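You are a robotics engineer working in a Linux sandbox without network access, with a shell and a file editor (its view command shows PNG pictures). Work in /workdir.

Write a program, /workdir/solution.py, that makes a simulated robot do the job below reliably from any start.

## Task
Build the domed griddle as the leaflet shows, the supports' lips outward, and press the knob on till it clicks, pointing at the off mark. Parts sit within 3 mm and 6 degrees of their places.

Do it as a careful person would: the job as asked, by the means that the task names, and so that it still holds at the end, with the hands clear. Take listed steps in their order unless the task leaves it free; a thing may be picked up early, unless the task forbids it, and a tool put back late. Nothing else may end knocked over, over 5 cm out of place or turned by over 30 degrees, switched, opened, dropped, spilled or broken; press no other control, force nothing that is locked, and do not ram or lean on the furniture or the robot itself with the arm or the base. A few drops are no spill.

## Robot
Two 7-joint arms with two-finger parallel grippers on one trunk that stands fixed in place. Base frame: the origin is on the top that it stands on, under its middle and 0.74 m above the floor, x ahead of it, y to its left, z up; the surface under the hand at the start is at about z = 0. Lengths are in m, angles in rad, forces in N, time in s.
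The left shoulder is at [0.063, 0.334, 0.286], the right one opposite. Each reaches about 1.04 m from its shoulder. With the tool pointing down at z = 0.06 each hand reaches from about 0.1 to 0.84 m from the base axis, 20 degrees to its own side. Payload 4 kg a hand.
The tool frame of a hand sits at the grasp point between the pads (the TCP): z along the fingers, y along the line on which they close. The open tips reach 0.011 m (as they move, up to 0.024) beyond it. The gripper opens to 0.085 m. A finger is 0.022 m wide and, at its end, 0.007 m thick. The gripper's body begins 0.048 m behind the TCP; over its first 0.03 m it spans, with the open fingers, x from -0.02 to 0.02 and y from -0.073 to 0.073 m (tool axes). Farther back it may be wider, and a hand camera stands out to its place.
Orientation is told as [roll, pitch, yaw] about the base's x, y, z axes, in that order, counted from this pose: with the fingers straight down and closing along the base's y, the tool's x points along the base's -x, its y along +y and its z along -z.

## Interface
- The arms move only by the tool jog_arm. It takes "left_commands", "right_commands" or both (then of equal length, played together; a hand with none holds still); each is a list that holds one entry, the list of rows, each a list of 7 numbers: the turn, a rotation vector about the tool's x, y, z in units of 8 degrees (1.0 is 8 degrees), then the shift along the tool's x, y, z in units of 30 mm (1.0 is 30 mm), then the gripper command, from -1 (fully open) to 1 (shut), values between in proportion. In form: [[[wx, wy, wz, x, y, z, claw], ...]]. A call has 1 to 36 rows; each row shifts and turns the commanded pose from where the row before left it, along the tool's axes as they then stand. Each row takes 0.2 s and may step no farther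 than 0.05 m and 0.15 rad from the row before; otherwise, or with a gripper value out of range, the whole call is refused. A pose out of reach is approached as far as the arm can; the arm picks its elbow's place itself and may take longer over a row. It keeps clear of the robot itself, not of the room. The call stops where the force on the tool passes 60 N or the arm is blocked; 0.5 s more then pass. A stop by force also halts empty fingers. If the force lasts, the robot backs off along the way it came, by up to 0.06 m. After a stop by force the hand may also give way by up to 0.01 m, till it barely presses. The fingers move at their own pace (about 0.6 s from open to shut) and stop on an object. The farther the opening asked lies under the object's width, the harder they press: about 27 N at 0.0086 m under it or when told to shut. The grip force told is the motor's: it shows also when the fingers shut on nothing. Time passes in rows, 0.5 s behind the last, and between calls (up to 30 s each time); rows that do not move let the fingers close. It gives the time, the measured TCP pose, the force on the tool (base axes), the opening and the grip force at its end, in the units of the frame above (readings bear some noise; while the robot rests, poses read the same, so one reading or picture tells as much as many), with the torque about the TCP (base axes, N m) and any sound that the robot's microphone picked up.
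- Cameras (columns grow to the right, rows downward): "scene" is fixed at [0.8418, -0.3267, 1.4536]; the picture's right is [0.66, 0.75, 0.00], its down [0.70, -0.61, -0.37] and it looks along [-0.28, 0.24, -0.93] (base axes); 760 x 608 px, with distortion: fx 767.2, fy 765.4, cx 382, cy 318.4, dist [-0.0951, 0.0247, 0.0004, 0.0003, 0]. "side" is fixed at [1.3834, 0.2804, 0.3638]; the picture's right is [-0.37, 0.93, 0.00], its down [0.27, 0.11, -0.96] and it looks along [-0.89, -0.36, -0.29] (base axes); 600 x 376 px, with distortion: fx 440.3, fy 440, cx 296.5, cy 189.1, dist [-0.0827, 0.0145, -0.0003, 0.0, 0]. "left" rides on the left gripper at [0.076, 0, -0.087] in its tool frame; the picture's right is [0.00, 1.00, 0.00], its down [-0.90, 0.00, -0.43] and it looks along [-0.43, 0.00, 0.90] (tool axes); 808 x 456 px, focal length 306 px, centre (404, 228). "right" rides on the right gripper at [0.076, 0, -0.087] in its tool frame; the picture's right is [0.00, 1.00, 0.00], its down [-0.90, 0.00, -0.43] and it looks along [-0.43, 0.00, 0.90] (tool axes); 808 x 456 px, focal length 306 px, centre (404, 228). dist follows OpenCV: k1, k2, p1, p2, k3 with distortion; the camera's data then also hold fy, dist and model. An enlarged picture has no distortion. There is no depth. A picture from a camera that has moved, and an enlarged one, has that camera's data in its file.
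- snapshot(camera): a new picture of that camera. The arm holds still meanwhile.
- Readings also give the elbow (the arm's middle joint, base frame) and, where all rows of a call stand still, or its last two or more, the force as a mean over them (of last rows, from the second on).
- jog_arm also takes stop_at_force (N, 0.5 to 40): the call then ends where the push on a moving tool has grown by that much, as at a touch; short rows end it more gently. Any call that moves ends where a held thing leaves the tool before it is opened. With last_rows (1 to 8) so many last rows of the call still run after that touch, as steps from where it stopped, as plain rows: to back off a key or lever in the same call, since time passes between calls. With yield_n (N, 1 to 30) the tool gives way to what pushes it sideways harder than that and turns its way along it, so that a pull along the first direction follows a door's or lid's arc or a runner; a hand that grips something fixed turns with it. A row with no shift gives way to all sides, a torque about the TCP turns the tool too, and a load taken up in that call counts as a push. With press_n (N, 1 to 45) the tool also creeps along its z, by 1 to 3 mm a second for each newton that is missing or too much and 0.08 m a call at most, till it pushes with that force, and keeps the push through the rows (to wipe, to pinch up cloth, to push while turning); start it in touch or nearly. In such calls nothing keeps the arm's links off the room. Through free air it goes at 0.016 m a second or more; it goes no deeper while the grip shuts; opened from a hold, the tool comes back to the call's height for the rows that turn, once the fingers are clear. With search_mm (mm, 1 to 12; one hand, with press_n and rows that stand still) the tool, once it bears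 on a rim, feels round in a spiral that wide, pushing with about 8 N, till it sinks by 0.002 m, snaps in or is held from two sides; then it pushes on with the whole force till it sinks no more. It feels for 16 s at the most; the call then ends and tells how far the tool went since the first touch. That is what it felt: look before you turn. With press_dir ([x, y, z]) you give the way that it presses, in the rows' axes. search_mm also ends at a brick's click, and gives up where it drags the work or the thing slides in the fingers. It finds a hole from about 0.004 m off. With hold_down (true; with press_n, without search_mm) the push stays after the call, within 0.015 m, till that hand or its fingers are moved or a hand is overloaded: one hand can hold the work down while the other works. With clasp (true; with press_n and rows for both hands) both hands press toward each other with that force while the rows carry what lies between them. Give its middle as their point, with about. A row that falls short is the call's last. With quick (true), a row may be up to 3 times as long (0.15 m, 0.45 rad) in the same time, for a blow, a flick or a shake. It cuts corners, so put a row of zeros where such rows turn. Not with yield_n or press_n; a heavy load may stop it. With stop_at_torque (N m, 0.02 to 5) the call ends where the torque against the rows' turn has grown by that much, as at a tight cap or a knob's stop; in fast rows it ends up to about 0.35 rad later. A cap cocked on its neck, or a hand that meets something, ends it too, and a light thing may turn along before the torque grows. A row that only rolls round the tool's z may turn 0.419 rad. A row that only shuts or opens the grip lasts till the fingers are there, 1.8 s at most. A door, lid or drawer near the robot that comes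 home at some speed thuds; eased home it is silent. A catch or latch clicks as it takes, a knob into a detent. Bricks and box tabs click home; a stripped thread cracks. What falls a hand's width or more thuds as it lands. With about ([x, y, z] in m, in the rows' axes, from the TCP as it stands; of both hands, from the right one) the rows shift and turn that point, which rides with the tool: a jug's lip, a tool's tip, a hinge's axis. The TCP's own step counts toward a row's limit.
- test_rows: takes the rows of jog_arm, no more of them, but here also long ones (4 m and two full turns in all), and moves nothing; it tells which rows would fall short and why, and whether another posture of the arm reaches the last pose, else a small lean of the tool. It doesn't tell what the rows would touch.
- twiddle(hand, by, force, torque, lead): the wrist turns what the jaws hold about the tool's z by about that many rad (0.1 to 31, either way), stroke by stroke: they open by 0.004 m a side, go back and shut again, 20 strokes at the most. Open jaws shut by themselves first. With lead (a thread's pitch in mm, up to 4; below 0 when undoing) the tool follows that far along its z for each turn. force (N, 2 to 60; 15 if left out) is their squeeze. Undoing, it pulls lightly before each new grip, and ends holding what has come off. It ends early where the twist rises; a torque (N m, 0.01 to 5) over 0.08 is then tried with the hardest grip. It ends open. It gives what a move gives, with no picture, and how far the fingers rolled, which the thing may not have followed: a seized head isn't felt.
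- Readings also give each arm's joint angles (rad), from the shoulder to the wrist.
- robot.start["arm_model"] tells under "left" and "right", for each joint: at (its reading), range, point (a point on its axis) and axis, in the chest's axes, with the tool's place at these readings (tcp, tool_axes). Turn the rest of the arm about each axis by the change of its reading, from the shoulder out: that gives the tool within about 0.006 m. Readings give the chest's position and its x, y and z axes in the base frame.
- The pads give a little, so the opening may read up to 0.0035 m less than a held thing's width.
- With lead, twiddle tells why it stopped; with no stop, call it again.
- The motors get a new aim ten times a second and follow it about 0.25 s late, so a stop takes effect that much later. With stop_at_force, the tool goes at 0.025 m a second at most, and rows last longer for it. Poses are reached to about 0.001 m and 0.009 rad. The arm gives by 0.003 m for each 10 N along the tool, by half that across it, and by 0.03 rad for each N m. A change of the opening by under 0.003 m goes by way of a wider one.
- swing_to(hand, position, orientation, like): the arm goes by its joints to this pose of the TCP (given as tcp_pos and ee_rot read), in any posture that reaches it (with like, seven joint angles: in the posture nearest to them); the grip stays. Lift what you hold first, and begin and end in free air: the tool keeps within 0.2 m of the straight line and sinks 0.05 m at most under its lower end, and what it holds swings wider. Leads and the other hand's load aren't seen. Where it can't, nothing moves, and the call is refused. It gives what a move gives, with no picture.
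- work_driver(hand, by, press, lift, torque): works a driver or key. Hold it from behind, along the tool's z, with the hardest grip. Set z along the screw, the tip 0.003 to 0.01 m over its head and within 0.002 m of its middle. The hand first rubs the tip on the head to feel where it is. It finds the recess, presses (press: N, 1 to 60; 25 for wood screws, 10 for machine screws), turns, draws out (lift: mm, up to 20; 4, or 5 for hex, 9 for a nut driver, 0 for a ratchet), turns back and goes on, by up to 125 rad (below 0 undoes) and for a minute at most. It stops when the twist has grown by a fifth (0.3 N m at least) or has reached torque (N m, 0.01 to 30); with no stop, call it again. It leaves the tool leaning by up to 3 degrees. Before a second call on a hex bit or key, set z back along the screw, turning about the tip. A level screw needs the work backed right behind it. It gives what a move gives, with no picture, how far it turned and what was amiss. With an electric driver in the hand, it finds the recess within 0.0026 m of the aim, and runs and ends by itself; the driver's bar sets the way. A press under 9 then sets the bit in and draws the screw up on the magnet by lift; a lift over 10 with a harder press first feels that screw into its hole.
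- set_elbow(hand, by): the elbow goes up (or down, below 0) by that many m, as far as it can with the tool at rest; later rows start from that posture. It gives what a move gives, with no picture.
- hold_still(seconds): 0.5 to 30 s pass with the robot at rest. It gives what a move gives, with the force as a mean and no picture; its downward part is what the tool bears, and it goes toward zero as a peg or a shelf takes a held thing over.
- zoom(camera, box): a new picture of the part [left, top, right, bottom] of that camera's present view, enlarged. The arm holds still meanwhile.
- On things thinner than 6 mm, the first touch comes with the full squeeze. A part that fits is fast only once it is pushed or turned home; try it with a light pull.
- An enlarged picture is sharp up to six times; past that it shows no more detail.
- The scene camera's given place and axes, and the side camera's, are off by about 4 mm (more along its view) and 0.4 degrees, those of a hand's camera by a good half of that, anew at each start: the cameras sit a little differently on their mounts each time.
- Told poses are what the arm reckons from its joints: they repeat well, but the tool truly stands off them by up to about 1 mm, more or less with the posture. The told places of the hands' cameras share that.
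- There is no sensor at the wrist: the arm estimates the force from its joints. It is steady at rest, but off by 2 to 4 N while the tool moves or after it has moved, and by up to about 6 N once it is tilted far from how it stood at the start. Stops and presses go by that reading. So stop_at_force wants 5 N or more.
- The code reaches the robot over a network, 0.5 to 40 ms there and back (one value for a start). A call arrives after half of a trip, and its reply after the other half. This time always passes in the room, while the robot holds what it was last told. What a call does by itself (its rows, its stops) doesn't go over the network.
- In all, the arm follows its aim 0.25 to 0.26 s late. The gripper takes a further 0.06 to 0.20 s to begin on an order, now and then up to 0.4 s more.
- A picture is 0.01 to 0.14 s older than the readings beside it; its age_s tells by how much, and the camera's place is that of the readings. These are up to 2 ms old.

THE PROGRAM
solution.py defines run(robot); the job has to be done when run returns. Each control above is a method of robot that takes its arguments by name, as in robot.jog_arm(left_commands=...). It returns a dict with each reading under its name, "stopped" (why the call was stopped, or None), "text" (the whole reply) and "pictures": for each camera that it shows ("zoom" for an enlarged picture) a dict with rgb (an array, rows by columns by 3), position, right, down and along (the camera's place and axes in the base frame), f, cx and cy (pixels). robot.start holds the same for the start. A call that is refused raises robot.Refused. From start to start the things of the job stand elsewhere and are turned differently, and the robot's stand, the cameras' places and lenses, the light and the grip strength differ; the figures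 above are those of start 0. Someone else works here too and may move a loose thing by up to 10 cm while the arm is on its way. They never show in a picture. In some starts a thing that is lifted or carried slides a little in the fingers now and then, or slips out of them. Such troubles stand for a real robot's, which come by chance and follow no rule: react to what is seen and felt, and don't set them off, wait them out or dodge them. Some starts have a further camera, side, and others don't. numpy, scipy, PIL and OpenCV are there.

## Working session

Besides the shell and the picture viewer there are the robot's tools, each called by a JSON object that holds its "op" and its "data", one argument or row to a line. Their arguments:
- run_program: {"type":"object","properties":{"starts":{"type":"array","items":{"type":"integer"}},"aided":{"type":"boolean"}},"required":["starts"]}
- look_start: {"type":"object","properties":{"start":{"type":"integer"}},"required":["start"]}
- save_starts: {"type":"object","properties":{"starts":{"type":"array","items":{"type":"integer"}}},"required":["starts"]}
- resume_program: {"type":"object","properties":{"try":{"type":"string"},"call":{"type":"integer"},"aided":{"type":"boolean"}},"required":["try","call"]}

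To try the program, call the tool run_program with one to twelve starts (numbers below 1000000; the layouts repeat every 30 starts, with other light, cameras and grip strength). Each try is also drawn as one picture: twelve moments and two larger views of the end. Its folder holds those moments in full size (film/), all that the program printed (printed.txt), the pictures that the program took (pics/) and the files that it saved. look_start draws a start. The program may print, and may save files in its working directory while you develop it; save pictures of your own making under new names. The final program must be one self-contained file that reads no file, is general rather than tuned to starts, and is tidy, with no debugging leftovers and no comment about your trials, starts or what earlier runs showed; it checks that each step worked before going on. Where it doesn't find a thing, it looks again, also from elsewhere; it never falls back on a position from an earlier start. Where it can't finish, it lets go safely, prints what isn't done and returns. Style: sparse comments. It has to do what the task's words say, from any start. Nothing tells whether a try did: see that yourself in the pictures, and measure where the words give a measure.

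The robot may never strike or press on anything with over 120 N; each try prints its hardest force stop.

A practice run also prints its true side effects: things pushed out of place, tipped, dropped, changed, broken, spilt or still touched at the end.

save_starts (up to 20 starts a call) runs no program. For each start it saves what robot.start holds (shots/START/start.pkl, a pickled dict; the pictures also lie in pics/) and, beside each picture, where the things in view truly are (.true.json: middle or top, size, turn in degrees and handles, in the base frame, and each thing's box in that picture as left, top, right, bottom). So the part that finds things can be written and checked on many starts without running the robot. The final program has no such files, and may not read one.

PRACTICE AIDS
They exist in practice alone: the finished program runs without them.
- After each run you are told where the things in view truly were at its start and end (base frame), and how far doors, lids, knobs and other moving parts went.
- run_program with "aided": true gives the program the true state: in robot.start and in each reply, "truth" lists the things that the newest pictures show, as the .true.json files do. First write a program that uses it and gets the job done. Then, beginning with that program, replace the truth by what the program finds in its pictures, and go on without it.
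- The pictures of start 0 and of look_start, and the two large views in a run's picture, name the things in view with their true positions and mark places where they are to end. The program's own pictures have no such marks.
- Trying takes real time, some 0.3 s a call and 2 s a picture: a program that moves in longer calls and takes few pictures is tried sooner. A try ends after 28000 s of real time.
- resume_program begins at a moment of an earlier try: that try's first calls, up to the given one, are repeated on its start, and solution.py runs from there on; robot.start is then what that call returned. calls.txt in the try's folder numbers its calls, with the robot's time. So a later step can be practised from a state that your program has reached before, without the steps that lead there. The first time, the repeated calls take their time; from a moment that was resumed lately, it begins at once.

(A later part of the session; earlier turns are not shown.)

View /tmp/m.png

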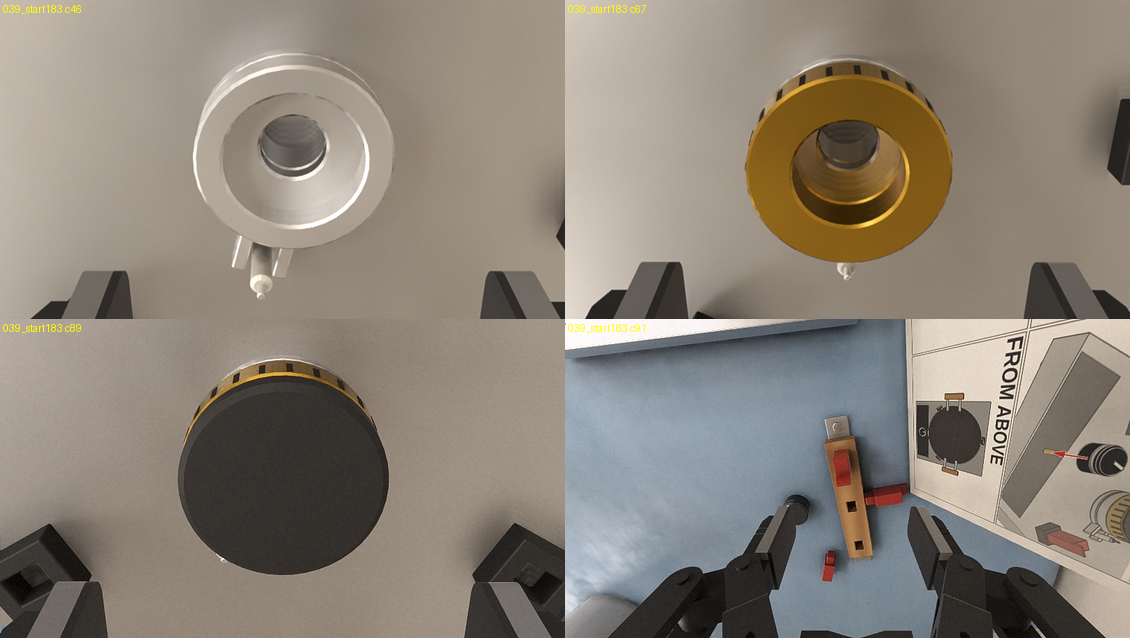

